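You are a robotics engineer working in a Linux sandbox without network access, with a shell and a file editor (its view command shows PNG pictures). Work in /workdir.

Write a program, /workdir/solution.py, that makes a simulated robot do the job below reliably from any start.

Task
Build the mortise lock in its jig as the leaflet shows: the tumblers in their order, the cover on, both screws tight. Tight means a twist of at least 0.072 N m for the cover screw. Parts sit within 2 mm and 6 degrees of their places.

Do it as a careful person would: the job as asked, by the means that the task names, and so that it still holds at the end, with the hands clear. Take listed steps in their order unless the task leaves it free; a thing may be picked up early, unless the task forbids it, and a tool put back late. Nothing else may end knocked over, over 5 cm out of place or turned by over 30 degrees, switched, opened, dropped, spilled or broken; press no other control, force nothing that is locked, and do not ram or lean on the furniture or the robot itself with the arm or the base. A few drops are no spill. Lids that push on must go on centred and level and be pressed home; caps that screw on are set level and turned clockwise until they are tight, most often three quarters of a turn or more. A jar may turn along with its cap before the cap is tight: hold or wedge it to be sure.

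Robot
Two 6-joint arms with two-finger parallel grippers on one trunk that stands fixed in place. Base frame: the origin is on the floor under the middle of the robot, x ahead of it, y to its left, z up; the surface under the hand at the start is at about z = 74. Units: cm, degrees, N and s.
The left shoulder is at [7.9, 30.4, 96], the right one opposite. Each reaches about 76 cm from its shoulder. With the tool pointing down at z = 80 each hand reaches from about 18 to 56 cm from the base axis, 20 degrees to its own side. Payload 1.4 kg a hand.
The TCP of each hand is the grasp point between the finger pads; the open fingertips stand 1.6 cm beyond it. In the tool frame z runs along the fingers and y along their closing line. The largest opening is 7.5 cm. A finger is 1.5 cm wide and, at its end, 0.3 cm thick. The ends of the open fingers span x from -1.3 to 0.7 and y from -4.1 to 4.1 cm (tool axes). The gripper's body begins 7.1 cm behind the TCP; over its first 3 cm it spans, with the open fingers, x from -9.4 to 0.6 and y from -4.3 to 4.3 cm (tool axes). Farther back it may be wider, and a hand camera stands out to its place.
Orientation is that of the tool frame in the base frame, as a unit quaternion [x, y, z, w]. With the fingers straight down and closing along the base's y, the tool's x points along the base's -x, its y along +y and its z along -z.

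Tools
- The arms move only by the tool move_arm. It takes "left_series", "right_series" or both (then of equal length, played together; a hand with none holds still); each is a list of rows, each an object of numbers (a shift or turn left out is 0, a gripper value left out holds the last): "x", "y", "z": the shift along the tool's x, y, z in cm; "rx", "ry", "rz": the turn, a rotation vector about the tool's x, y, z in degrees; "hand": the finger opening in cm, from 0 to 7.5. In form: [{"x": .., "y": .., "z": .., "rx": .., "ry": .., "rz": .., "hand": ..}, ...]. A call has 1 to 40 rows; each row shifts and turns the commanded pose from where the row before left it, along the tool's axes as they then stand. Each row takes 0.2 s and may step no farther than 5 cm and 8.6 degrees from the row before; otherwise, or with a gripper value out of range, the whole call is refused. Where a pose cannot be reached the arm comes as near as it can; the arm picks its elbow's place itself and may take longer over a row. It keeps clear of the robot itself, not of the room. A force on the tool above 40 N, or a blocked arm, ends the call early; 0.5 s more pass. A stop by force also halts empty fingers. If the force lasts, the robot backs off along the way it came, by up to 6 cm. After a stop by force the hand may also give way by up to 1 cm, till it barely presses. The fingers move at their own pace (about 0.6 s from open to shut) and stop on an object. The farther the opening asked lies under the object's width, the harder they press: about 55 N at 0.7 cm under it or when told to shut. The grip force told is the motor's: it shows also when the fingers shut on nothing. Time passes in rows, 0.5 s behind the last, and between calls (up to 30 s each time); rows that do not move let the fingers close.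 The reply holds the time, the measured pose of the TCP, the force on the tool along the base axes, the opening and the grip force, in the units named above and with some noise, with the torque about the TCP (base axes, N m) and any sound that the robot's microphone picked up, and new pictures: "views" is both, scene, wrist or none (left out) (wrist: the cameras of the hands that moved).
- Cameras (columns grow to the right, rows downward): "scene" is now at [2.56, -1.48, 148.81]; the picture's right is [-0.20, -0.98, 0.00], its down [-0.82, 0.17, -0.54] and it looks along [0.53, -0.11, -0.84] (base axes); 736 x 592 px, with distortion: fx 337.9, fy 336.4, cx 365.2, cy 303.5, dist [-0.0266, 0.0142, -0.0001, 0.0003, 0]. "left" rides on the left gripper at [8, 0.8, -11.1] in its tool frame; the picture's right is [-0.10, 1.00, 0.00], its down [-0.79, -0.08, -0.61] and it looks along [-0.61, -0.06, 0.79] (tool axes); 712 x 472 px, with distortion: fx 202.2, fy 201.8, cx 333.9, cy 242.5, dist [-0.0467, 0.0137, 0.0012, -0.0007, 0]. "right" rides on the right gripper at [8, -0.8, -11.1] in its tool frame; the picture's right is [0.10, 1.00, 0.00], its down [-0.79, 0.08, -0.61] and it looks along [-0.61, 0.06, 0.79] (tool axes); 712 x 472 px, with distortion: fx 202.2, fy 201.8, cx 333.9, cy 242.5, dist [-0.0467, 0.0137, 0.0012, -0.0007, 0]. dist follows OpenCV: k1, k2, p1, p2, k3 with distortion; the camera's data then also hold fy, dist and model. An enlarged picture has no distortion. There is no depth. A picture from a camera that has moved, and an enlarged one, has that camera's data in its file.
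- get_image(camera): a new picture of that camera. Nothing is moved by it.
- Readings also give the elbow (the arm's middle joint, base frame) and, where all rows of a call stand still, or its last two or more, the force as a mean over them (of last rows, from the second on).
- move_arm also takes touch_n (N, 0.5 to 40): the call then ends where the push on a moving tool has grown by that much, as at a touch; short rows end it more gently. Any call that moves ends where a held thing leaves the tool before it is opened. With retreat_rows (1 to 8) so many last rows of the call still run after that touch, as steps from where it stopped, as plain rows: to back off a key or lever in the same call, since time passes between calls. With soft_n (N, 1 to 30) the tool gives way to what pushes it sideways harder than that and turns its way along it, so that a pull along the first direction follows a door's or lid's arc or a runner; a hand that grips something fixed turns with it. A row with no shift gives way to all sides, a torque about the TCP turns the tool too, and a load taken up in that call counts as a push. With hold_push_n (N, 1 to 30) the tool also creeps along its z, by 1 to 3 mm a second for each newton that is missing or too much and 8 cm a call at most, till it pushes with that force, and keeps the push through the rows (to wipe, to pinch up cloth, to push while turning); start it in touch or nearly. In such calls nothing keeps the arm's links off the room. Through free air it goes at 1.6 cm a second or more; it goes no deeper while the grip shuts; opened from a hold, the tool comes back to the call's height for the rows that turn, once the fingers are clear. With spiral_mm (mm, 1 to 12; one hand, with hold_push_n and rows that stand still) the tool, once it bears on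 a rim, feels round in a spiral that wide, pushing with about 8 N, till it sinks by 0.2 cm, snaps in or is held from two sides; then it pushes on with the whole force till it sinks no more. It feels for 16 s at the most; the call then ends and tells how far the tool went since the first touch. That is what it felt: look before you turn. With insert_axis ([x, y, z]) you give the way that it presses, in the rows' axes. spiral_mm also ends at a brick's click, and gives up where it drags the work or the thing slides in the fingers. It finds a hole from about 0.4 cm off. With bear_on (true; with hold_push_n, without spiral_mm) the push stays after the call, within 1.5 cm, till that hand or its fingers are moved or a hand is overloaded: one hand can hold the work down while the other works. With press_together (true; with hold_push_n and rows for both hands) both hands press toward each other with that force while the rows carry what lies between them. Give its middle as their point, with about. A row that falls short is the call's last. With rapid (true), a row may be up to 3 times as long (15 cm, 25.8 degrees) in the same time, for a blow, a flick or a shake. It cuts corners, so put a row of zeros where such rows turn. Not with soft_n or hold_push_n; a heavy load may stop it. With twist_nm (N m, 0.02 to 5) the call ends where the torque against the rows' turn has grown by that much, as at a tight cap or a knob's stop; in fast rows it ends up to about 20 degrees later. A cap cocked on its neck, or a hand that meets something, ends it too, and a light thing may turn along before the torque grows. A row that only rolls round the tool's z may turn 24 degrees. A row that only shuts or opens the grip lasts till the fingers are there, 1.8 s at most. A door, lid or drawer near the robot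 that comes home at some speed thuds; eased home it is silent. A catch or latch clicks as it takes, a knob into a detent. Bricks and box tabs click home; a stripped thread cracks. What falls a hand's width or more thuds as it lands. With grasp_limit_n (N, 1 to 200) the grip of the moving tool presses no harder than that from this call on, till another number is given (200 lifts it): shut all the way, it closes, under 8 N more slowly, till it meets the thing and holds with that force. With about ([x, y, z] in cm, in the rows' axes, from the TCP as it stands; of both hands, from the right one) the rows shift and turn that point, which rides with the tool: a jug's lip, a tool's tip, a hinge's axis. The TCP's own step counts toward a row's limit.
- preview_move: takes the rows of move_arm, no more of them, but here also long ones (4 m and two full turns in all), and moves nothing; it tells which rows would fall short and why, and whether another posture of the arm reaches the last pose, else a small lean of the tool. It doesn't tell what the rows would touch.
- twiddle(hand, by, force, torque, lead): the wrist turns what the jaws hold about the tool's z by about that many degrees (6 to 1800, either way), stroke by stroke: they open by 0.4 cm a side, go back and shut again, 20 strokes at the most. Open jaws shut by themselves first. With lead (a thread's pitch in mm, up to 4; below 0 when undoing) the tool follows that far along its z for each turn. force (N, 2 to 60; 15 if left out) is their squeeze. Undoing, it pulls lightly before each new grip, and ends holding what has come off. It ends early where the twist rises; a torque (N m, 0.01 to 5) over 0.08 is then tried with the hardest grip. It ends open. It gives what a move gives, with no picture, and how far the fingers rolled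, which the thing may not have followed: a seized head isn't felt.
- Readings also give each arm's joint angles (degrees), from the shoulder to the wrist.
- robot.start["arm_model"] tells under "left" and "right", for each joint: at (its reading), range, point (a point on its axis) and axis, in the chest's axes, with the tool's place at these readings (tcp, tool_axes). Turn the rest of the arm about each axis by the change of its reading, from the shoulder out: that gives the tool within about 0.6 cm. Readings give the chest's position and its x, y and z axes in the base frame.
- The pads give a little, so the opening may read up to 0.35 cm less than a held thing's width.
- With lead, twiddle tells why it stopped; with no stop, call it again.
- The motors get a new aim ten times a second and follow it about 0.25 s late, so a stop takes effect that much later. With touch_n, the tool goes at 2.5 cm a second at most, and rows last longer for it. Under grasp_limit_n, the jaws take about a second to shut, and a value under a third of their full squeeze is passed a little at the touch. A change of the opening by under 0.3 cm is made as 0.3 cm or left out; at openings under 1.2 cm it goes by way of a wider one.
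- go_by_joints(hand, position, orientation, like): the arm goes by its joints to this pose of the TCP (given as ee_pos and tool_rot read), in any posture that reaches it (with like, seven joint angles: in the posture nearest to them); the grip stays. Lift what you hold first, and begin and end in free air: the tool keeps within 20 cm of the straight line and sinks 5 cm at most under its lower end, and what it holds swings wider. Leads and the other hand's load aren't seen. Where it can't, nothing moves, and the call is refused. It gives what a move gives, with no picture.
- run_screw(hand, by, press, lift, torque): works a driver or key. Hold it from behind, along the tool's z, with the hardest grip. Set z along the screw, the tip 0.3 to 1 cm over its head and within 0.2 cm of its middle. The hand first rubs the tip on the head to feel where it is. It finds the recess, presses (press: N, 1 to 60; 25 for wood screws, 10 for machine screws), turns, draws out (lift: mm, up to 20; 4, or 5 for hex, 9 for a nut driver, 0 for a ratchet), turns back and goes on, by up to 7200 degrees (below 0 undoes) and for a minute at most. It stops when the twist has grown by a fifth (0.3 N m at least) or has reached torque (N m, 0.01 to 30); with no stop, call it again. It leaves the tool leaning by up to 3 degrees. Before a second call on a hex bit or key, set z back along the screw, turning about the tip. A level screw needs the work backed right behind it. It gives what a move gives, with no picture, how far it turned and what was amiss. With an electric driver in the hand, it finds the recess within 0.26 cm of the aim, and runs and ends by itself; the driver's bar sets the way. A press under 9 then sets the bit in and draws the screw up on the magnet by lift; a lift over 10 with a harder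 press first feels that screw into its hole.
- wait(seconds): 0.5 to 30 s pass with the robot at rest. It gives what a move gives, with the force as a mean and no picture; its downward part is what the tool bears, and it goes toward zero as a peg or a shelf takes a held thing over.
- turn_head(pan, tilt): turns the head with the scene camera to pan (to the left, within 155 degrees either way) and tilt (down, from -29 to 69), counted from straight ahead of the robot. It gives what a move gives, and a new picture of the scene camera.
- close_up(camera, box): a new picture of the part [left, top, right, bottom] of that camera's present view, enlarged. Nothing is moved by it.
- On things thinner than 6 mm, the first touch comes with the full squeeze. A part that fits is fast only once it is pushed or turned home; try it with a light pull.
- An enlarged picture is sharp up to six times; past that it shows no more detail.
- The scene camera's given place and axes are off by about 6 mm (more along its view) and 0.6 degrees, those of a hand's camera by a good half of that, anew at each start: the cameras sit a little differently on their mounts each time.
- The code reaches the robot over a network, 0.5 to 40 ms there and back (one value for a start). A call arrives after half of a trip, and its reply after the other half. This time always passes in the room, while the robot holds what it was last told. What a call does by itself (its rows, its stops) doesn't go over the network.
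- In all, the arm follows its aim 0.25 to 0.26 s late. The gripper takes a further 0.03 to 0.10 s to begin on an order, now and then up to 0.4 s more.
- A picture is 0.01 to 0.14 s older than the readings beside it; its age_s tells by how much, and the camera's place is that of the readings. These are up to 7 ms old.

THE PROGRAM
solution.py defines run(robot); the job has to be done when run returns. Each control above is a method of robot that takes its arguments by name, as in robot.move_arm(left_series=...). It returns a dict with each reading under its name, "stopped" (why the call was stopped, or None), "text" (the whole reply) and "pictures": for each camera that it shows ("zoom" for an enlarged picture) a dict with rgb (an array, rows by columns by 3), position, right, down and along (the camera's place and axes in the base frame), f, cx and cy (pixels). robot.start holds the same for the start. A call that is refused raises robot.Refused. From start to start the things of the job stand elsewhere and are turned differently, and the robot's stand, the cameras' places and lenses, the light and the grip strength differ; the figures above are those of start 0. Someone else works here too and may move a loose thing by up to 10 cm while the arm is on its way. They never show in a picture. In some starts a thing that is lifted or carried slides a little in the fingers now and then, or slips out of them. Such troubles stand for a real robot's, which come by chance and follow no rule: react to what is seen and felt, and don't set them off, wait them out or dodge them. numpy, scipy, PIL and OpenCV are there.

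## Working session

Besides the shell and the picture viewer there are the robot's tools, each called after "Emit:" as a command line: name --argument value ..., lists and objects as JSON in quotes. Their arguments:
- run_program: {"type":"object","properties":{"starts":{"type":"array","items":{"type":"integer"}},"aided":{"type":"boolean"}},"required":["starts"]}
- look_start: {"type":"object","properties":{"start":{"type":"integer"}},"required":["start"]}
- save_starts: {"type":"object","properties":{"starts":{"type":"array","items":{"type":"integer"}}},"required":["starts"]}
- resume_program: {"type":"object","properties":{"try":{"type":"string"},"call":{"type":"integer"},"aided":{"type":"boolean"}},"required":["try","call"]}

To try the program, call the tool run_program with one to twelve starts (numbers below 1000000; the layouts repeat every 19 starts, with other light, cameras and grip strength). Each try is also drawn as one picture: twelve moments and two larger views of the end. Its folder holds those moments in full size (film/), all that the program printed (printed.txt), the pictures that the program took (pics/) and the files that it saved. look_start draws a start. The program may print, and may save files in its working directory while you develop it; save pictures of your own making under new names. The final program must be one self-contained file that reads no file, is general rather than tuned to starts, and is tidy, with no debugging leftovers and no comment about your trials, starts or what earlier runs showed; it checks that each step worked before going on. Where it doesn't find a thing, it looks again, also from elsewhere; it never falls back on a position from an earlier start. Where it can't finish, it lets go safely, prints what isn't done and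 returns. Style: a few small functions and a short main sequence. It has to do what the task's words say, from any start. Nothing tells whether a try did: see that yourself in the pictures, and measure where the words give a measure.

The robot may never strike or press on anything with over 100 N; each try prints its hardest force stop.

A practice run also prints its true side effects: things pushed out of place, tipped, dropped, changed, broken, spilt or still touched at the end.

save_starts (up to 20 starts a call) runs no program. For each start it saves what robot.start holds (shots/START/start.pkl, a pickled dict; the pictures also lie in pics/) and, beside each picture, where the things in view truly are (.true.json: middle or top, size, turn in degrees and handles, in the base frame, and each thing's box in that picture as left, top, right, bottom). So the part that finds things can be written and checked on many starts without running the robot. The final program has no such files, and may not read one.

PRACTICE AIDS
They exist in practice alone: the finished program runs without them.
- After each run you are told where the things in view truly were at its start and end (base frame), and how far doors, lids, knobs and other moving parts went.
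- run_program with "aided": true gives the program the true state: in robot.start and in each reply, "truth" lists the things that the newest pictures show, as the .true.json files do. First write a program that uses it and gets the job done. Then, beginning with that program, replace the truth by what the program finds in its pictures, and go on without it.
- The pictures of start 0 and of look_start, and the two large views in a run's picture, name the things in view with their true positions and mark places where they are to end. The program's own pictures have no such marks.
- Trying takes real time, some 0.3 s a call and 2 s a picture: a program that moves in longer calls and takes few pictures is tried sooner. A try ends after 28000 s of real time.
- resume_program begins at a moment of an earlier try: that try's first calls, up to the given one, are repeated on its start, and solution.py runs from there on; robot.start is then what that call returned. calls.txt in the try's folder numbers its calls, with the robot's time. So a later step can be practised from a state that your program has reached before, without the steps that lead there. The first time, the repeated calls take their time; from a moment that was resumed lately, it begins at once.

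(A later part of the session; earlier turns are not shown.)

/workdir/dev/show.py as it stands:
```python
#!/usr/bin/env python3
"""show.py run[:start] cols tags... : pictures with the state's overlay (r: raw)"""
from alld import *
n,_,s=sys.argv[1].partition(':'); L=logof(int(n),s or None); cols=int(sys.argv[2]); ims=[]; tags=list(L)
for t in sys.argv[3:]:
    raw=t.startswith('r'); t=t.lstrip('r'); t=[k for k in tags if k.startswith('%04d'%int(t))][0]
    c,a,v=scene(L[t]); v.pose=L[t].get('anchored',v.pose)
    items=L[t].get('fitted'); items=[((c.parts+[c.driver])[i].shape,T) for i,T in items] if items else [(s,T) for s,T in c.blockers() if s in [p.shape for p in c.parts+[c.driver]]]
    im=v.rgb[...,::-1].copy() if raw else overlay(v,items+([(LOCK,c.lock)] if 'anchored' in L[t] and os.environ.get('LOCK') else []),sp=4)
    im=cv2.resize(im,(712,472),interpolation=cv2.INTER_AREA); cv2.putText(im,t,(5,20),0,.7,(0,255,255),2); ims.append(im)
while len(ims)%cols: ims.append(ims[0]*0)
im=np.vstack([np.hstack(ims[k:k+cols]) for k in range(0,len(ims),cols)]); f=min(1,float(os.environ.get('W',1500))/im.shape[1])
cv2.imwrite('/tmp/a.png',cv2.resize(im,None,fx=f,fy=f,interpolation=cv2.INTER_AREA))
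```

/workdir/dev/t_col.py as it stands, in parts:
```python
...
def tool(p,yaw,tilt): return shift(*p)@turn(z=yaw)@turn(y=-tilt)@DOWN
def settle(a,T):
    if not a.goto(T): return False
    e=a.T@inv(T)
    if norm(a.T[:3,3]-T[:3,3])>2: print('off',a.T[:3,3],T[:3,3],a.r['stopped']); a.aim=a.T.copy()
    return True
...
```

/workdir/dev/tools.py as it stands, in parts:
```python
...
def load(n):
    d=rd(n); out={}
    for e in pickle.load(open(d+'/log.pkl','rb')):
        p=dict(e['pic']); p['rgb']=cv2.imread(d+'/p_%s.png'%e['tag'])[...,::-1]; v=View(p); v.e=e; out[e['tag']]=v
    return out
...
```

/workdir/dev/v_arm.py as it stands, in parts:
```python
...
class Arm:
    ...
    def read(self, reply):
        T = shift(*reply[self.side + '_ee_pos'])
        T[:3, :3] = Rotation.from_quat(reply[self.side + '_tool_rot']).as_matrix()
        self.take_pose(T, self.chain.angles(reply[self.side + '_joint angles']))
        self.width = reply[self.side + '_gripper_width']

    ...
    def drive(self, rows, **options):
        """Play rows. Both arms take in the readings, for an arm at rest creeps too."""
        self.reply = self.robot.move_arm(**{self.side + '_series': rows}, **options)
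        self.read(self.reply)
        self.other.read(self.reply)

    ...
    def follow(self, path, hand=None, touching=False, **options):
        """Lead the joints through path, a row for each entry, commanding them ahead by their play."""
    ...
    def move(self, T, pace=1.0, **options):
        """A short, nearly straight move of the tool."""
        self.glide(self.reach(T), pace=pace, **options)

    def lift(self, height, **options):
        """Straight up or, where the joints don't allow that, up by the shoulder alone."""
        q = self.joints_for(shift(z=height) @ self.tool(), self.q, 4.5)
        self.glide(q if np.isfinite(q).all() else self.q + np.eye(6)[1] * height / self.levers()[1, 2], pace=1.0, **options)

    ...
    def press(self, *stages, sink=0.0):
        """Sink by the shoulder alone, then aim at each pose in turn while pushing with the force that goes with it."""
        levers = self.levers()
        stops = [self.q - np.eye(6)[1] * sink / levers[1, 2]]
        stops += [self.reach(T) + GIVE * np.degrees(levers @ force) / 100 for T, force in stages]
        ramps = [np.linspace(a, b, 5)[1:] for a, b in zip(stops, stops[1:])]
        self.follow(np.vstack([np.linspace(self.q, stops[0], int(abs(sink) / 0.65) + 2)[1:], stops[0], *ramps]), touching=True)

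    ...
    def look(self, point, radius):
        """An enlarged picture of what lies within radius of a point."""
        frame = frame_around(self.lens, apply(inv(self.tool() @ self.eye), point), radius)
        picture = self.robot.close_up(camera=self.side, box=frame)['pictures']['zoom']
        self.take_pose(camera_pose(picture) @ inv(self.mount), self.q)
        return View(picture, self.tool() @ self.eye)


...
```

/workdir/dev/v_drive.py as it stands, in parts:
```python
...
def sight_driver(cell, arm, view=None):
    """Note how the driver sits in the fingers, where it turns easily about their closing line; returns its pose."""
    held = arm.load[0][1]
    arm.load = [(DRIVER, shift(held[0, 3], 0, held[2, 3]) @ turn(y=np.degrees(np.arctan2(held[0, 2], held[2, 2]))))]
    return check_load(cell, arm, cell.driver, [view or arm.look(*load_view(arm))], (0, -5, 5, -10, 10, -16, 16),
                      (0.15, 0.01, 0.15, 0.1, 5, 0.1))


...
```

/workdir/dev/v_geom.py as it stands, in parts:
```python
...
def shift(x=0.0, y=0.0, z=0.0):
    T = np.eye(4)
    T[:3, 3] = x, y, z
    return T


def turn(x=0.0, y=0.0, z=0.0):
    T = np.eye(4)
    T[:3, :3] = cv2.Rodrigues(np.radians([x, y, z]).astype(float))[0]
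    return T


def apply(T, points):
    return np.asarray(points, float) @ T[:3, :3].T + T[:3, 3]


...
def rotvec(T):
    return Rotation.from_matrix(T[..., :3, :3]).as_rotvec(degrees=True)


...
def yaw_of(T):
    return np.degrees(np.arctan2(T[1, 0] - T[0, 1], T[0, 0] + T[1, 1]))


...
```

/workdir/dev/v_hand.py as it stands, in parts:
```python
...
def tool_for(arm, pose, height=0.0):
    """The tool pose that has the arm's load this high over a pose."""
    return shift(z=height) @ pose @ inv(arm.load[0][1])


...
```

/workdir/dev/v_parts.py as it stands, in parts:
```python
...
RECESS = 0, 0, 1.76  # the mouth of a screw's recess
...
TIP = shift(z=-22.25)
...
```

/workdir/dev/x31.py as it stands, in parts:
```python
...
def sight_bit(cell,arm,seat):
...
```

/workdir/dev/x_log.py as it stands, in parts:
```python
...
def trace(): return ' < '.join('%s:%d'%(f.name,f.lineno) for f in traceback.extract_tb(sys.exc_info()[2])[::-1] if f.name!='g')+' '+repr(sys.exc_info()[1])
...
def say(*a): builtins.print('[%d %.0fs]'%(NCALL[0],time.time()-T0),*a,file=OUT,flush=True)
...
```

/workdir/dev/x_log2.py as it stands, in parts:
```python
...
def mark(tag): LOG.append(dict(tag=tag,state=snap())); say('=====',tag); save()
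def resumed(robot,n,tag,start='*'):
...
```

```bash
cd /workdir/dev; cat ../runs/057_start118/log.txt | cut -c1-200; ./show.py 057:118 3 r670 r673 r676 r679 r682 r685 r688 r691 2>&1 | tail -3; ls ../runs/057_start118/p_*
```

```text
[670 1413s] lift 0670l [0. 0. 0.] [-0.  0.  0.] [2.3, 0.4, -3.8] [0.01, -0.05, 0.07]  []
[673 1429s] lift 0673l [-0.07  0.03  0.06] [ 0.04  0.1  -0.1 ] [1.1, 1.4, -6.0] [0.1, -0.23, 0.07]  []
[676 1438s] lift 0676l [0.01 0.12 0.55] [ 0.15 -0.   -0.06] [0.9, 0.6, -3.6] [0.08, -0.04, 0.04]  []
[679 1441s] lift 0679l [-0.02  0.02  1.05] [ 0.05 -0.   -0.1 ] [0.5, 0.6, -4.8] [0.01, -0.06, 0.0]  []
[682 1444s] lift 0682l [-0.04 -0.1   1.36] [ 0.05 -0.   -0.11] [0.0, 0.4, -4.1] [0.04, -0.04, 0.0]  []
[685 1447s] lift 0685l [0.01 0.03 1.87] [ 0.26 -0.1  -0.02] [-0.3, -0.3, -4.9] [0.03, -0.06, -0.01]  []
[688 1450s] lift 0688l [-0.03  0.07  2.21] [ 0.21 -0.1   0.08] [1.6, 0.5, -5.3] [0.04, -0.05, 0.0]  []
[691 1453s] lift 0691l [-0.09  0.    2.44] [ 0.15 -0.   -0.06] [-0.3, -0.8, -4.3] [0.03, -0.01, -0.01]  []
[694 1457s] lift 0694l [-0.04  0.06  2.91] [ 0.26 -0.11 -0.02] [1.1, -0.4, -4.3] [0.02, 0.0, -0.01]  []
[695 1458s] ===== end
../runs/057_start118/p_0558top.jpg
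../runs/057_start118/p_0670l.jpg
../runs/057_start118/p_0673l.jpg
../runs/057_start118/p_0676l.jpg
../runs/057_start118/p_0679l.jpg
../runs/057_start118/p_0682l.jpg
../runs/057_start118/p_0685l.jpg
../runs/057_start118/p_0688l.jpg
../runs/057_start118/p_0691l.jpg
../runs/057_start118/p_0694l.jpg
```

View /tmp/a.png

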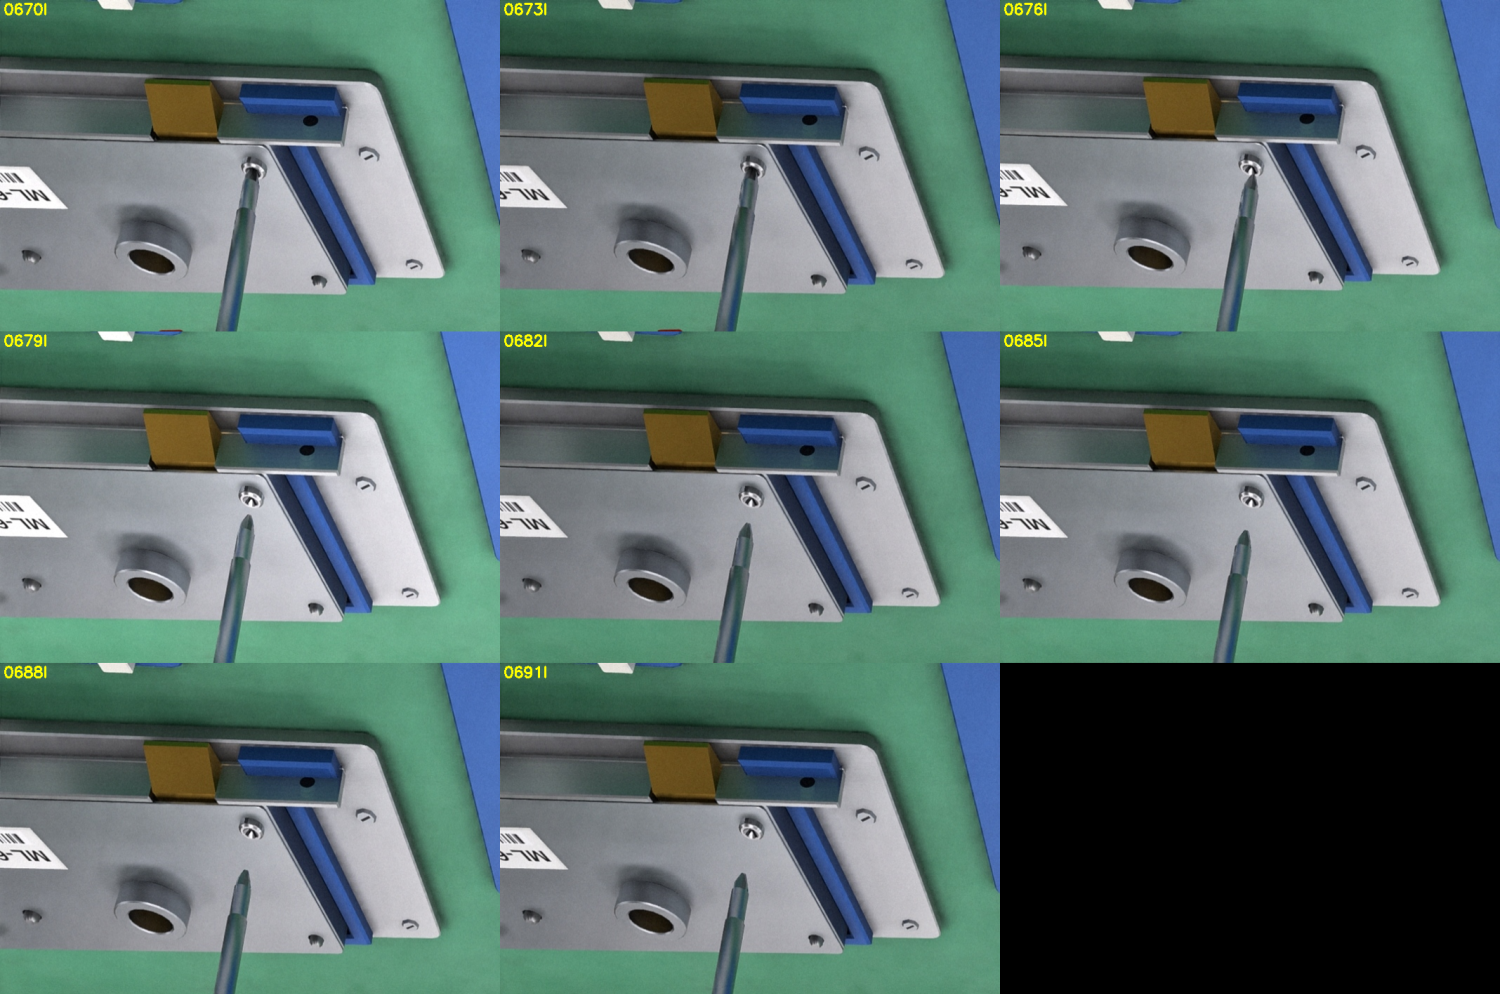

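```bash
cd /workdir/dev; cat > x37.py <<'E'


def run(robot):
    cell = resumed(robot,56,'0668r','118')
    arm = cell.arms[1]
    c667=arm.command; q667=arm.q
    for a in cell.arms: a.read(robot.start); a.command=a.q
    screw = cell.screws[0]; T0_=arm.tool()
    say('q666',arm.q,'q667',q667,'c667',c667)
    try:
        arm.lift(1.8)
        say(arm.reply['text'])
        v=cell.arms[0].look(apply(screw.pose,(0,0,1.0)),3.0)
        say('lift',v.tag,((arm.tool()-T0_)@arm.tip)[:3,3],rotvec(arm.tool()@inv(T0_)),arm.q,arm.command)
    except Exception: say(trace())
    mark('end')
E
./m x_log x_log2 x37
```

```text
(no output)
```

Emit:
resume_program --try "056_start118" --call 666

```text
start 118: the program ran to its end; ended at 1236 s after 2 calls; force stops 0; side effects: mortise tools power is still touched; picture: runs/058_start118/film.png
truly, at the start (base frame, cm): latch bolt middle [37.1, 40.4, 74.8], turned 39.0 degrees; bolt spring middle [48.0, 20.1, 75.1], turned -90.0 degrees; spindle follower middle [65.9, 6.4, 75.1], turned 168.0 degrees; return rocker middle [34.8, -17.8, 74.7], turned 54.0 degrees; throw cam middle [49.4, 23.6, 75.2], turned 164.0 degrees; clutch motor middle [40.6, -15.7, 74.7], turned 140.0 degrees; deadbolt middle [53.7, -31.3, 75.2], turned 1.0 degrees; brass tumbler middle [40.9, -34.2, 75.4], turned -89.0 degrees; black tumbler middle [41.0, -39.7, 75.4], turned -89.0 degrees; steel tumbler middle [40.8, -28.7, 75.4], turned -89.0 degrees; bolt switch middle [32.1, -32.0, 74.7], turned -131.0 degrees; mortise cover middle [35.3, 0.5, 76.2], turned -94.0 degrees; cover screw middle [38.2, -25.3, 74.9], turned -108.0 degrees; cover screw middle [28.4, -19.5, 74.3], turned -172.0 degrees; bolt parts board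 middle [45.3, -35.6, 74.8], turned -89.0 degrees; latch parts board middle [43.5, 22.5, 74.5], turned -90.0 degrees
truly, at the end (base frame, cm): latch bolt middle [48.2, 0.8, 75.8], turned -90.0 degrees; spindle follower middle [51.4, -2.2, 75.9], turned -89.0 degrees; deadbolt middle [49.0, -9.6, 75.8], turned -90.0 degrees; mortise cover middle [50.5, -5.1, 77.4], turned -90.0 degrees; cover screw middle [54.3, -12.8, 76.8], turned 177.0 degrees; cover screw middle [46.7, 2.9, 76.4], turned 29.0 degrees; electric cross screwdriver middle [47.1, 3.4, 94.0], turned -88.0 degrees; way bar (green end pushed in: it drives in; red: o middle [46.6, 3.3, 88.9], slid to 0.5 (shut -0.5, open 0.5); electric cross screwdriver shaft middle [47.0, 3.2, 83.6], turned to -2318.4 degrees (shut 0.0, open 360.0); mortise case middle [50.3, -5.0, 76.0], turned -90.0 degrees; cover plate rest middle [36.5, -5.0, 74.7], turned -90.0 degrees; latch parts board middle [43.5, 22.6, 74.5], turned -90.0 degrees; mortise lock leaflet middle [80.4, -3.4, 87.3], turned -92.0 degrees; tool block middle [62.7, -34.3, 77.5], turned -100.0 degrees; bolt parts board middle [45.3, -35.7, 74.8], turned -89.0 degrees
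truly, parts that move: way bar (green end pushed in: it drives in; red: o slides from -5 (shut) to 5 (open) mm: 5 at the start, 5 to 5 on the way, 5 at the end; electric cross screwdriver shaft turns from 0 (shut) to 360 (open) degrees: -2318.4 at the start, -2318.4 to -2318.4 on the way, -2318.4 at the end
```

```bash
cd /workdir/dev; cat ../runs/058_start118/log.txt | cut -c1-400
```

```text
[668 13s] q666 [ 44.6   34.79  74.03  34.53 117.48  34.34] q667 [ 44.48  34.91  71.47  37.59 117.23  34.42] c667 [ 44.39  33.99  71.39  37.48 117.36  34.16]
[669 27s] clock: 1236.4
left_ee_pos: [32.94, 20.09, 97.17]
left_tool_rot: [-0.094, 0.962, 0.019, 0.257]
left_ft_force: [1.5, -0.3, 0.3]
left_ft_torque: [0.0, 0.04, -0.03]
left_gripper_width: 7.5
left_gripper_force: 0.1
left_joint angles: [25.2, -12.0, 0.0, 118.8, 47.9, 106.6, 32.6]
left_elbow: [2.78, 31.49, 121.8]
right_ee_pos: [47.87, 3.57, 96.36]
right_tool_rot: [-0.007, 0.925, 0.022, 0.38]
right_ft_force: [1.2, -0.9, -5.3]
right_ft_torque: [0.02, -0.04, 0.0]
right_gripper_width: 4.19
right_gripper_force: 51.8
right_joint angles: [44.6, 34.7, 0.0, 70.2, 38.1, 117.4, 34.4]
right_elbow: [18.11, -18.0, 117.7]
right joints allow a turn about the tool's z of: [80.0, -150.0]
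chest position: [-0.0, -0.01, 96.01]
chest axes: [[1.0, 0.0, -0.0001], [0.0, 1.0, 0.0], [0.0001, 0.0, 1.0]]
head pan, tilt: [-7.0, 60.1]
[670 28s] lift 0670l [0.2  0.23 1.76] [ 0.26 -0.1  -0.02] [ 44.55  34.91  69.9   38.32 117.38  34.39] [ 44.55  34.01  69.7   38.47 117.38  34.39]
[670 28s] ===== end
```

```bash
cd /workdir/dev; cat > x37.py <<'E'


def run(robot):
    cell = resumed(robot,56,'0668r','118')
    arm = cell.arms[1]
    for a in cell.arms: a.read(robot.start); a.command=a.q
    screw = cell.screws[0]; T0_=arm.tool(); tip=(T0_@arm.tip)[:3,3]
    try:
        for ang in (0,1,2,3,4,6,8,10,12,14,16,18):
            arm.press((shift(*tip)@turn(z=ang)@shift(*-tip)@T0_,(0,0,-2)))
            r=cell.robot.wait(seconds=0.8); arm.read(r)
            say('turn',ang,((arm.tool()-T0_)@arm.tip)[:3,3],rotvec(arm.tool()@inv(T0_)),r['right_ft_force'],r['right_ft_torque'],arm.command-arm.q)
    except Exception: say(trace())
    mark('end')
E
./m x_log x_log2 x37
```

```text
(no output)
```

Emit:
resume_program --try "056_start118" --call 666

```text
start 118: the program ran to its end; ended at 1271 s after 24 calls; force stops 0; side effects: mortise tools power is still touched; picture: runs/059_start118/film.png
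truly, at the start (base frame, cm): latch bolt middle [37.1, 40.4, 74.8], turned 39.0 degrees; bolt spring middle [48.0, 20.1, 75.1], turned -90.0 degrees; spindle follower middle [65.9, 6.4, 75.1], turned 168.0 degrees; return rocker middle [34.8, -17.8, 74.7], turned 54.0 degrees; throw cam middle [49.4, 23.6, 75.2], turned 164.0 degrees; clutch motor middle [40.6, -15.7, 74.7], turned 140.0 degrees; deadbolt middle [53.7, -31.3, 75.2], turned 1.0 degrees; brass tumbler middle [40.9, -34.2, 75.4], turned -89.0 degrees; black tumbler middle [41.0, -39.7, 75.4], turned -89.0 degrees; steel tumbler middle [40.8, -28.7, 75.4], turned -89.0 degrees; bolt switch middle [32.1, -32.0, 74.7], turned -131.0 degrees; mortise cover middle [35.3, 0.5, 76.2], turned -94.0 degrees; cover screw middle [38.2, -25.3, 74.9], turned -108.0 degrees; cover screw middle [28.4, -19.5, 74.3], turned -172.0 degrees; bolt parts board middle [45.3, -35.6, 74.8], turned -89.0 degrees; latch parts board middle [43.5, 22.5, 74.5], turned -90.0 degrees
truly, at the end (base frame, cm): latch bolt middle [48.3, 0.8, 75.8], turned -90.0 degrees; spindle follower middle [51.4, -2.2, 75.9], turned -89.0 degrees; deadbolt middle [49.0, -9.6, 75.8], turned -90.0 degrees; mortise cover middle [50.5, -5.1, 77.4], turned -90.0 degrees; cover screw middle [54.3, -12.8, 76.8], turned 177.0 degrees; cover screw middle [46.7, 2.9, 76.4], turned 30.0 degrees; electric cross screwdriver middle [46.9, 3.3, 92.3], turned -70.0 degrees; way bar (green end pushed in: it drives in; red: o middle [46.4, 3.0, 87.3], slid to 0.5 (shut -0.5, open 0.5); electric cross screwdriver shaft middle [46.8, 3.0, 82.0], turned to -2318.4 degrees (shut 0.0, open 360.0); mortise case middle [50.3, -5.0, 76.0], turned -90.0 degrees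; cover plate rest middle [36.5, -5.0, 74.7], turned -90.0 degrees; latch parts board middle [43.5, 22.6, 74.5], turned -90.0 degrees; mortise lock leaflet middle [80.4, -3.4, 87.3], turned -92.0 degrees; tool block middle [62.7, -34.3, 77.5], turned -100.0 degrees; bolt parts board middle [45.3, -35.7, 74.8], turned -89.0 degrees; cross screwdriver middle [62.0, -38.4, 84.1], turned -100.0 degrees
truly, parts that move: way bar (green end pushed in: it drives in; red: o slides from -5 (shut) to 5 (open) mm: 5 at the start, 5 to 5 on the way, 5 at the end; electric cross screwdriver shaft turns from 0 (shut) to 360 (open) degrees: -2318.4 at the start, -2318.4 to -2318.4 on the way, -2318.4 at the end
```

```bash
cd /workdir/dev; cat ../runs/059_start118/log.txt | cut -c1-400
```

```text
[670 42s] turn 0 [-0.01 -0.07 -0.12] [-0.2   0.15  0.17] [1.1, 0.8, -0.4] [-0.04, 0.04, 0.01] [ 0.05  1.45  0.9   1.09 -0.45  0.13]
[672 68s] turn 1 [ 0.03 -0.11 -0.12] [-0.36  0.16  0.84] [-0.4, -0.1, 0.2] [0.0, 0.01, -0.04] [-0.01  1.13  1.44  0.6  -0.76 -0.24]
[674 91s] turn 2 [ 0.04 -0.1  -0.04] [-0.56  0.13  1.62] [2.9, 2.3, -0.5] [0.02, 0.02, -0.07] [-0.28 -0.28  2.07 -0.28 -1.12 -0.46]
[676 114s] turn 3 [ 0.07 -0.15 -0.03] [-0.27  0.26  2.72] [3.2, 3.0, -1.8] [0.03, -0.09, -0.02] [-0.11 -0.69  1.72  0.   -0.66 -0.3 ]
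[678 138s] turn 4 [ 0.07 -0.12 -0.04] [-0.31  0.02  3.68] [0.9, 1.7, -3.3] [0.06, -0.1, -0.02] [-0.13 -0.49  1.29  0.4  -0.9  -0.35]
[680 163s] turn 6 [ 0.09 -0.14 -0.04] [-0.31  0.13  5.77] [2.6, 3.7, -2.4] [0.05, 0.01, -0.05] [-0.18 -0.59  1.49  0.31 -0.74 -0.22]
[682 187s] turn 8 [ 0.05 -0.14 -0.04] [-0.13  0.38  7.7 ] [2.4, 3.0, -2.0] [0.01, -0.11, -0.05] [-0.03 -0.63  1.65  0.09 -0.44 -0.36]
[684 212s] turn 10 [ 0.01 -0.12  0.  ] [-0.3   0.21  9.6 ] [2.5, 2.8, -3.5] [0.05, -0.09, -0.09] [-0.12 -0.58  1.62  0.08 -0.81 -0.47]
[686 235s] turn 12 [ 0.03 -0.1   0.03] [-0.15  0.27 11.64] [2.7, 3.0, -2.8] [0.04, -0.05, -0.07] [-0.15 -0.54  1.62  0.12 -0.59 -0.43]
[688 258s] turn 14 [ 0.02 -0.11  0.04] [-0.1   0.07 13.64] [1.6, 2.0, -2.0] [0.1, -0.04, -0.02] [-0.21 -0.22  1.05  0.61 -0.67 -0.42]
[690 283s] turn 16 [ 0.01 -0.11 -0.07] [-0.34  0.36 15.42] [0.7, 1.8, 0.6] [0.01, 0.1, -0.07] [-0.29  0.98  1.93  0.11 -0.87 -0.63]
[692 306s] turn 18 [ 0.05 -0.08  0.04] [-0.08  0.12 17.52] [1.1, 1.9, -1.7] [0.08, -0.06, -0.04] [-0.21 -0.38  1.32  0.47 -0.68 -0.52]
[692 306s] ===== end
```

```bash
cd /workdir/dev; cat > x37.py <<'E'


def run(robot):
    cell = resumed(robot,56,'0668r','118')
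    arm = cell.arms[1]
    c667=arm.command; q667=arm.q
    for a in cell.arms: a.read(robot.start); a.command=a.q
    screw = cell.screws[0]; T0_=arm.tool()
    say('now',arm.q,'q667',q667,'c667',c667)
    try:
        say(robot.start['right_ft_force'],robot.start['right_ft_torque'])
        v=cell.arms[0].look(apply(screw.pose,(0,0,1.0)),3.0)
        r=cell.robot.wait(seconds=0.8); arm.read(r); say(arm.q,r['right_ft_force'],r['right_ft_torque'])
        v=cell.arms[0].look(apply(screw.pose,(0,0,1.0)),3.0)
    except Exception: say(trace())
    mark('end')
E
./m x_log x_log2 x37
```

```text
(no output)
```

Emit:
resume_program --try "056_start118" --call 667

```text
start 118: the program ran to its end; ended at 1238 s after 3 calls; force stops 0; side effects: mortise tools power is still touched; picture: runs/060_start118/film.png
truly, at the start (base frame, cm): latch bolt middle [37.1, 40.4, 74.8], turned 39.0 degrees; bolt spring middle [48.0, 20.1, 75.1], turned -90.0 degrees; spindle follower middle [65.9, 6.4, 75.1], turned 168.0 degrees; return rocker middle [34.8, -17.8, 74.7], turned 54.0 degrees; throw cam middle [49.4, 23.6, 75.2], turned 164.0 degrees; clutch motor middle [40.6, -15.7, 74.7], turned 140.0 degrees; deadbolt middle [53.7, -31.3, 75.2], turned 1.0 degrees; brass tumbler middle [40.9, -34.2, 75.4], turned -89.0 degrees; black tumbler middle [41.0, -39.7, 75.4], turned -89.0 degrees; steel tumbler middle [40.8, -28.7, 75.4], turned -89.0 degrees; bolt switch middle [32.1, -32.0, 74.7], turned -131.0 degrees; mortise cover middle [35.3, 0.5, 76.2], turned -94.0 degrees; cover screw middle [38.2, -25.3, 74.9], turned -108.0 degrees; cover screw middle [28.4, -19.5, 74.3], turned -172.0 degrees; bolt parts board middle [45.3, -35.6, 74.8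], turned -89.0 degrees; latch parts board middle [43.5, 22.5, 74.5], turned -90.0 degrees
truly, at the end (base frame, cm): latch bolt middle [48.3, 0.8, 75.8], turned -90.0 degrees; spindle follower middle [51.5, -2.2, 75.9], turned -90.0 degrees; deadbolt middle [49.1, -9.6, 75.8], turned -90.0 degrees; mortise cover middle [50.6, -5.1, 77.4], turned -90.0 degrees; cover screw middle [54.3, -12.8, 76.8], turned 177.0 degrees; cover screw middle [46.7, 2.9, 76.4], turned 29.0 degrees; electric cross screwdriver middle [47.0, 3.1, 93.3], turned -88.0 degrees; way bar (green end pushed in: it drives in; red: o middle [46.3, 3.0, 88.3], slid to 0.5 (shut -0.5, open 0.5); electric cross screwdriver shaft middle [46.7, 2.9, 83.0], turned to -2318.4 degrees (shut 0.0, open 360.0); mortise case middle [50.4, -5.0, 76.0], turned -90.0 degrees; cover plate rest middle [36.5, -5.0, 74.7], turned -90.0 degrees; latch parts board middle [43.5, 22.6, 74.5], turned -90.0 degrees; mortise lock leaflet middle [80.4, -3.4, 87.3], turned -92.0 degrees; tool block middle [62.7, -34.3, 77.5], turned -100.0 degrees; bolt parts board middle [45.3, -35.7, 74.8], turned -89.0 degrees; cross screwdriver middle [62.0, -38.4, 84.1], turned -100.0 degrees
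truly, parts that move: way bar (green end pushed in: it drives in; red: o slides from -5 (shut) to 5 (open) mm: 5 at the start, 5 to 5 on the way, 5 at the end; electric cross screwdriver shaft turns from 0 (shut) to 360 (open) degrees: -2318.4 at the start, -2318.4 to -2318.4 on the way, -2318.4 at the end
```

```bash
cd /workdir/dev; cat ../runs/060_start118/log.txt | cut -c1-400; ./show.py 060:118 2 r669 r671
```

```text
[668 26s] now [ 44.47  34.86  71.66  37.3  117.17  34.33] q667 [ 44.48  34.91  71.47  37.59 117.23  34.42] c667 [ 44.39  33.99  71.39  37.48 117.36  34.16]
[668 26s] [-1.7, -2.6, -9.4] [0.16, -0.44, 0.1]
[670 41s] [ 44.46  34.89  71.14  37.79 117.17  34.32] [-0.5, -2.7, -5.7] [0.06, -0.04, 0.0]
[671 41s] ===== end
```

View /tmp/a.png

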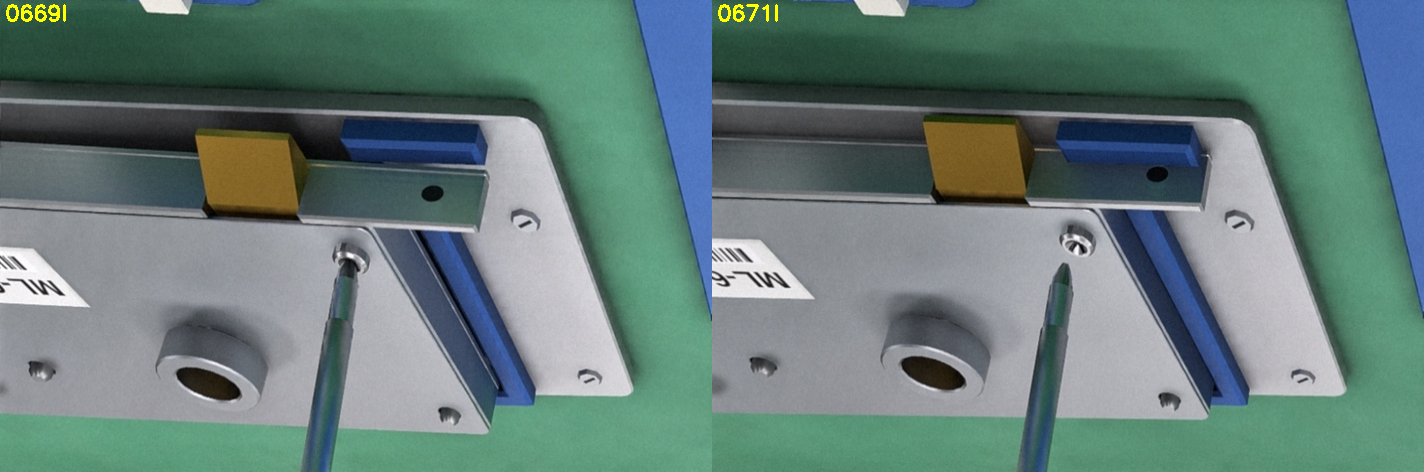

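```bash
cd /workdir/dev; cat > x37.py <<'E'


def run(robot):
    cell = resumed(robot,56,'0668r','118')
    arm = cell.arms[1]
    for a in cell.arms: a.read(robot.start); a.command=a.q
    screw = cell.screws[0]
    def bit_at(height):
        return tool_for(arm, shift(*apply(screw.pose, RECESS)) @ inv(TIP) @ rotation, height)
    rotation=turn(z=yaw_of(arm.tool()@arm.load[0][1]))
    screw.pose=cell.lock@shift(-3.8,7.9,0.36)
    cell.robot.wait(seconds=2)
    try:
        for k,back in enumerate((6,0,6,0,6,0,6,0,6,0)):
            arm.lift(1)
            sight_driver(cell, arm)
            arm.settle(bit_at(0), 0.25, 0.3, above=1.3)
            if k%3==0: sight_bit(cell, arm, screw)
            arm.settle(bit_at(0), 0.08, 0.22, above=0.4, tries=12)
            arm.press((bit_at(-0.3), (0, 0, -2)), (bit_at(-0.45), (0, 0, -12.5)), sink=(arm.tool() - bit_at(-0.1))[2, 3])
            heard = arm.reply['text']
            arm.drive([{}] * 6); heard += arm.reply['text']
            f0=arm.reply['right_ft_force'],arm.reply['right_ft_torque']
            arm.follow(np.linspace(arm.command, arm.q, 4))
            f1=arm.reply['right_ft_torque']
            if back:
                T=arm.tool(); tip=(T@arm.tip)[:3,3]
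                arm.move(shift(*tip)@turn(z=back)@shift(*-tip)@T)
            f2=arm.reply['right_ft_torque']; T=arm.tool()
            arm.lift(1.8)
            say('RES back',back,'click' in heard,f0,f1,f2,'after',arm.reply['right_ft_force'],arm.reply['right_ft_torque'],((arm.tool()-T)@arm.tip)[:3,3])
            cell.robot.wait(seconds=3)
    except Exception: say(trace())
    mark('end')
E
./m x_log x_log2 x37
```

```text
(no output)
```

Emit:
resume_program --try "056_start118" --call 667

```text
start 118: the program ran to its end; ended at 1511 s after 141 calls; force stops 0; side effects: mortise tools power is still touched; picture: runs/061_start118/film.png
truly, at the start (base frame, cm): latch bolt middle [37.1, 40.4, 74.8], turned 39.0 degrees; bolt spring middle [48.0, 20.1, 75.1], turned -90.0 degrees; spindle follower middle [65.9, 6.4, 75.1], turned 168.0 degrees; return rocker middle [34.8, -17.8, 74.7], turned 54.0 degrees; throw cam middle [49.4, 23.6, 75.2], turned 164.0 degrees; clutch motor middle [40.6, -15.7, 74.7], turned 140.0 degrees; deadbolt middle [53.7, -31.3, 75.2], turned 1.0 degrees; brass tumbler middle [40.9, -34.2, 75.4], turned -89.0 degrees; black tumbler middle [41.0, -39.7, 75.4], turned -89.0 degrees; steel tumbler middle [40.8, -28.7, 75.4], turned -89.0 degrees; bolt switch middle [32.1, -32.0, 74.7], turned -131.0 degrees; mortise cover middle [35.3, 0.5, 76.2], turned -94.0 degrees; cover screw middle [38.2, -25.3, 74.9], turned -108.0 degrees; cover screw middle [28.4, -19.5, 74.3], turned -172.0 degrees; bolt parts board middle [45.3, -35.6, 74.8], turned -89.0 degrees; latch parts board middle [43.5, 22.5, 74.5], turned -90.0 degrees
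truly, at the end (base frame, cm): latch bolt middle [48.2, 0.8, 75.8], turned -90.0 degrees; spindle follower middle [51.4, -2.2, 75.9], turned -90.0 degrees; deadbolt middle [49.0, -9.6, 75.8], turned -90.0 degrees; mortise cover middle [50.5, -5.1, 77.4], turned -90.0 degrees; cover screw middle [54.3, -12.8, 76.8], turned 177.0 degrees; cover screw middle [46.7, 2.9, 76.4], turned 28.0 degrees; electric cross screwdriver middle [47.0, 3.1, 93.6], turned -86.0 degrees; way bar (green end pushed in: it drives in; red: o middle [46.4, 3.0, 88.5], slid to 0.5 (shut -0.5, open 0.5); electric cross screwdriver shaft middle [46.8, 2.9, 83.2], turned to -5525.7 degrees (shut 0.0, open 360.0); mortise case middle [50.3, -5.0, 76.0], turned -90.0 degrees; latch parts board middle [43.5, 22.6, 74.5], turned -90.0 degrees; cover plate rest middle [36.5, -5.0, 74.7], turned -90.0 degrees; mortise lock leaflet middle [80.4, -3.4, 87.3], turned -92.0 degrees; tool block middle [62.7, -34.3, 77.5], turned -100.0 degrees; bolt parts board middle [45.3, -35.7, 74.8], turned -89.0 degrees; cross screwdriver middle [62.0, -38.4, 84.1], turned -100.0 degrees
truly, parts that move: way bar (green end pushed in: it drives in; red: o slides from -5 (shut) to 5 (open) mm: 5 at the start, 5 to 5 on the way, 5 at the end; electric cross screwdriver shaft turns from 0 (shut) to 360 (open) degrees: -2318.4 at the start, -5525.7 to -2318.4 on the way, -5525.7 at the end
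```

```bash
cd /workdir/dev; ./lg 061_start118 xxx | grep "RES\|Set\| lock \|Err" | cut -c1-250
```

```text
676 lock 0676l q .78 [.21 -. .12 -.01 -.41 .22]
678 lock 0678l q .79 [-.12 .1 .4 -.35 .15 -.39]
686 RES back 6 True ([-.9, .1, 12.6], [-.11, .34, .24]) [.02, .03, .04] [-.09, .07, -.06] after [-.9, -.1, -5.4] [.07, -.02, -.04] [-.36 -.3 1.05]
696 RES back 0 True ([-.1, -.1, 12.5], [-.11, .32, .3]) [.04, .09, -.01] [.04, .09, -.01] after [3.3, 1.7, -8.5] [.09, -.49, .22] [-.15 -.07 .6 ]
709 RES back 6 True ([-.3, .7, 11.1], [-.14, .29, .24]) [.07, -.03, .0] [.01, .02, -.07] after [-.8, .0, -4.9] [.06, -.04, -.01] [-.31 -.32 1.01]
715 lock 0715l q .79 [-.01 .09 .12 -.35 .24 -.3 ]
717 lock 0717l q .78 [.03 -.03 -.3 .06 -.56 .17]
724 RES back 0 True ([-2.0, -.9, 11.6], [-.13, .32, .26]) [-.04, -.03, .05] [-.04, -.03, .05] after [-1.4, -2.8, -6.3] [.07, -.03, .0] [-.21 -.25 .8 ]
738 RES back 6 True ([.1, .1, 13.2], [-.1, .39, .17]) [.01, -.02, -.04] [-.05, .08, -.03] after [2.7, 2.9, -4.8] [.04, -.07, -.04] [-.52 -.4 .98]
747 RES back 0 True ([-.6, -.3, 11.9], [-.07, .31, .2]) [.03, -.09, .01] [.03, -.09, .01] after [-.5, -.3, -4.7] [.06, -.07, .01] [-.25 -.15 .99]
753 lock 0753l q .77 [.19 -.08 .07 -.08 -.78 -.04]
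755 lock 0755l q .75 [-.06 .04 .51 -.47 .26 -.36]
764 RES back 6 True ([1.0, 1.8, 13.1], [-.07, .46, .15]) [.0, .14, -.03] [.06, -.05, -.03] after [.2, 1.7, -4.8] [.05, -.07, -.03] [-.42 -.33 .91]
777 RES back 0 True ([-.3, -1.1, 11.5], [-.08, .31, .18]) [.04, -.05, -.02] [.04, -.05, -.02] after [-1.8, -1.9, -5.8] [.07, -.02, .07] [-.5 -.33 1.05]
788 RES back 6 True ([-2.4, -1.8, 10.5], [-.02, .3, .14]) [-.04, .21, .0] [-.02, .05, -.01] after [-.7, .8, -4.0] [-.01, -.05, -.06] [-.55 -.54 .67]
795 lock 0795l q .78 [-.06 .03 .14 -.42 .29 -.33]
797 lock 0797l q .78 [.04 -.1 -.28 -.04 -.59 .07]
808 RES back 0 False ([-1.4, 1.6, 13.4], [-.03, .49, -.01]) [-.02, -.05, -.02] [-.02, -.05, -.02] after [-1.2, -1.4, -4.8] [.05, -.03, -.02] [-.2 -.27 1.01]
```

```bash
cd /workdir/dev; ./lg 056_start126 "^left_\|^right_\|^right j\|^chest\| lock 0\|guesses\|post_obs\|refine" | sed -n '/===== left screw/,$p' | cut -c1-170 | head -120
```

```text
547 ===== left screw
561 choose_move left screw right w 1.6 pick h-55 t48 place h75 t48 e38
563 noted False [19.74 -27.19 -1.38 -2.9 80.41 4.14]
563 spot left screw True [47.01 -35.72 74.86] yaw -30 down [.99 -.01 -.17]
563 choose_move left screw right w 1.6 pick h-56 t47 place h75 t48 e38
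565 ground 74.45523100950531 74.97224514914971
571 settle 20,6,-6 11,3,3 10,2,-2 4,1,4
572 at grasp [.06 .02 -.01]
573 grip 0 .26 58.3
579 grip 1.26 1.26 .0
580 choose_move left screw right w 1.8 pick h-10 t35 place h-30 t36 e88
582 noted False [-16.89 -21.33 -1.87 -2.93 81.31 4.26]
582 spot left screw True [56.59 -26.09 74.36] yaw 66 down [.99 -.01 -.15]
582 choose_move left screw right w 1.8 pick h-25 t29 place h-30 t30 e93
584 ground 73.8507711244467 74.45745347058927
586 settle 
587 at grasp [.17 -.11 -.01]
588 grip 0 1.7 58.1
595 grip 2.7 2.7 .0
596 choose_move left screw left w .92 pick h60 t-29 place h-11 t52 e109
599 noted False [-3.63 13.31 -1.87 -1.52 81.33 2.07]
599 spot left screw True [32.98 2.47 74.36] yaw 63 down [.99 -. -.15]
599 choose_move left screw left w .92 pick h63 t-29 place h-11 t52 e109
601 ground 74.27683851235392 74.45976022581041
606 settle 23,-2,7 13,-3,3 9,-3,10
607 at grasp [-.06 .04 .05]
608 grip 0 .78 57.7
616 settle 16,5,38 19,-9,36
619 settle 3,-9,33
622 seated False [-.26 .1 .07 .44 -2.19 -.15]
625 settle 23,-28,55 16,-11,34
628 settle 4,-12,38
631 seated False [-.03 -.06 .61 -.08 -.75 -.33]
634 seated False [-.01 -.05 .61 .35 -.17 -.14]
637 seated False [.05 -.03 .61 -.89 -.41 .19]
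640 seated False [.06 -.01 .61 -.54 .07 .17]
643 seated False [.07 -.01 .61 -.46 -.27 .23]
647 settle -8,3,4 -9,6,6 4,-8,31
653 settle 9,-17,34 -1,-13,41 17,-7,30 6,1,23
656 seated True [-.06 -.04 .09 .23 -.24 -.22]
656 seated True c [-.06 -.04 .09 .23 -.24 -.22]
658 grip 1.38 1.37 .1
661 noted True [-.04 .04 -.16 3.27 1.2 -.33]
661 ===== right screw
661 choose_move right screw right w .92 pick h25 t-28 place h25 t52 e124
663 noted False [-37.44 -16.58 -1.9 1.59 79.7 -1.92]
663 spot right screw True [34.21 -52.54 74.37] yaw 34 down [.98 -. -.18]
663 choose_move right screw right w .92 pick h34 t-28 place h25 t52 e124
665 ground 74.85997817894226 74.49132292522091
667 settle 
668 at grasp [-.01 -.02 -.24]
669 grip 0 .78 58.7
676 settle 20,-0,34
679 settle 14,4,39
682 seated False [.42 .06 .73 -.2 .45 .08]
686 settle -7,2,8 -4,-3,6 1,-2,21
690 settle 28,7,65 18,7,39
693 seated False [.47 .11 .74 .12 -1.79 .7 ]
695 settle 14,-7,24
698 settle 13,-4,39
701 seated False [.51 .03 .76 .56 -2.14 .4 ]
703 settle 18,2,30
706 settle 8,4,27
709 seated False [.41 .1 .74 .56 -1.61 .46]
713 settle 4,-21,8 -2,-7,10 5,0,33
717 settle 20,2,35 12,-1,32
720 seated False [.49 .07 .74 -.01 -1.53 .32]
721 put_in:1652 < deliver:1859 < shift_part:1876 < fit_part:1891 < persist:1912 Setback('the right screw does not go in')
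722 grip 0 .78 57.7
727 grip 1.78 1.78 .1
728 choose_move right screw right w .92 pick h140 t-28 place h25 t52 e124
730 noted False [13.86 15.39 -1.87 .94 81.73 -1.08]
730 spot right screw True [32.79 -21.39 74.36] yaw 143 down [.99 -. -.14]
730 choose_move right screw right w .92 pick h143 t-30 place h25 t52 e124
732 ground 74.21854301059385 74.4576977375117
736 settle 8,11,-1 -3,-4,0
737 at grasp [-.22 -.2 .12]
738 grip 0 .78 58.0
746 settle 22,10,40
749 settle 12,4,48
752 seated True [.01 .01 .13 -.1 -.42 .58]
752 seated True c [.01 .01 .13 -.1 -.42 .58]
754 grip 1.38 1.37 .1
757 noted True [.06 .04 -.04 -.33 1.24 -.78]
757 ===== driver
764 grip 0 4.18 57.8
765 draw [.26 .03 .64] [.03 -.37 .14] [-.9, -.3, -4.2] [.03, .03, -.05]
766 draw [.34 . 2.65] [.03 -1.24 -.09] [-.7, -.1, -4.8] [-.01, .06, .0]
767 draw [.34 . 4.49] [-.03 -.76 -.13] [-5.5, .2, -4.8] [.02, .08, .01]
768 draw [.75 -.06 6.85] [-.12 -1.22 -.02] [-8.5, 1.3, -5.7] [.0, -.02, .02]
769 draw [-.05 .02 8.44] [-.01 -.1 . ] [-6.8, 1.0, -5.6] [.0, -.03, .0]
776 settle 58,-4,118 31,26,124
779 screw [-3.76 7.84 .88 -3.31 -2.25 -.03] [ -2. .01 -2.47 .13 -136.06 .11]
785 settle 28,-12,53 12,20,47 9,-7,29 -13,-3,15 40,20,49 7,11,49
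788 drive True 3 [-.34 -.23 -1.28] [-1.06 .72 2.12] [-1.5, .2, 12.1]
793 settle 0,-12,109 27,48,144
796 screw [-3.79 7.9 .35 .06 .02 .04] [ -2.01 .01 -2.49 .14 -135.95 .14]
802 settle 63,25,174 42,15,133
805 screw [ 3.99 -7.82 1.02 -14.67 12.05 .09] [ -2.01 .01 -2.49 .14 -135.97 .11]
806 settle 15,7,34
809 STOPPED move_arm stopped in row 12 (right hand): the arm was blocked; the commanded pose is now the measured one
811 drive False 5 [2.02 .75 -1.01] [.7 -2.42 .8 ] [.6, 1.9, -1.5]
816 settle 89,59,193 65,21,155
819 screw [ 3.79 -7.86 .98 -20.19 2.03 . ] [ -2.49 .01 -2.28 .23 -129. .16]
826 settle 32,9,64 36,6,50 5,10,36 1,7,24 28,-2,47 -5,3,39 7,-3,32
831 drive False 5 [.77 -1.46 -2.43] [-2.49 -.05 -. ] [.5, -.3, 9.5]
837 settle 8,17,130 57,12,163 59,26,151
840 screw [3.86 -7.97 .61 -.81 3.59 .01] [ -2.45 .01 -2.36 .21 -130.05 .13]
842 settle 20,-20,32 25,2,53
845 STOPPED move_arm stopped in row 12 (right hand): the arm was blocked; the commanded pose is now the measured one
847 drive False 5 [1.42 .88 -.84] [.83 -1.54 1.5 ] [-.5, .1, 1.0]
853 settle 84,43,211 61,25,163 54,23,142
856 screw [3.83 -7.89 .4 -1.02 4.36 .05] [ -2.89 . -2.21 .25 -125.02 .26]
857 settle 22,0,42
862 drive False 5 [.15 .22 -1.28] [.03 .32 .88] [-.8, .1, 10.1]
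866 settle 62,-2,156
869 screw [3.83 -7.86 .44 -5.61 3.74 -.02] [ -3.01 . -2.14 .3 -122.46 .3 ]
871 settle 18,-7,37 19,6,57
876 drive False 5 [.35 .06 -1.36] [-.45 .06 .97] [.9, 2.1, 6.1]
881 settle 64,-15,134 57,6,140
```

```bash
cd /workdir/dev; ls ../runs/056_start126/p_0[678]* | xargs -n1 basename | tr '\n' ' '; ./show.py 056:126 3 r756 r757 r803 r805 r819 r840 r856 r869 r682; grep -o "truly, at the end.*" ../runs/056_start126/printed.txt | head -1
```

```text
p_0610l.jpg p_0613l.jpg p_0614r.jpg p_0617l.jpg p_0618r.jpg p_0621l.jpg p_0622r.jpg p_0626l.jpg p_0627r.jpg p_0630l.jpg p_0631r.jpg p_0633l.jpg p_0634r.jpg p_0636l.jpg p_0637r.jpg p_0639l.jpg p_0640r.jpg p_0642l.jpg p_0643r.jpg p_0648l.jpg p_0649r.jpg p_0655l.jpg p_0656r.jpg p_0660l.jpg p_0661r.jpg p_0663r.jpg p_0671r.jpg p_0674r.jpg p_0675l.jpg p_0677r.jpg p_0678l.jpg p_0681r.jpg p_0682l.jpg p_0687r.jpg p_0688l.jpg p_0692r.jpg p_0693l.jpg p_0696r.jpg p_0697l.jpg p_0700r.jpg p_0701l.jpg p_0704r.jpg p_0705l.jpg p_0708r.jpg p_0709l.jpg p_0714r.jpg p_0715l.jpg p_0719r.jpg p_0720l.jpg p_0730r.jpg p_0740r.jpg p_0744r.jpg p_0745l.jpg p_0747r.jpg p_0748l.jpg p_0751r.jpg p_0752l.jpg p_0756r.jpg p_0757l.jpg p_0759r.jpg p_0761r.jpg p_0770r.jpg p_0774r.jpg p_0777l.jpg p_0779l.jpg p_0791r.jpg p_0794l.jpg p_0796l.jpg p_0800r.jpg p_0803l.jpg p_0805l.jpg p_0814r.jpg p_0817l.jpg p_0819l.jpg p_0834r.jpg p_0838l.jpg p_0840l.jpg p_0850r.jpg p_0854l.jpg p_0856l.jpg p_0865r.jpg p_0867l.jpg p_0869l.jpg p_0879r.jpg p_0882l.jpg p_0884l.jpg p_0896r.jpg p_0898l.jpg 
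```

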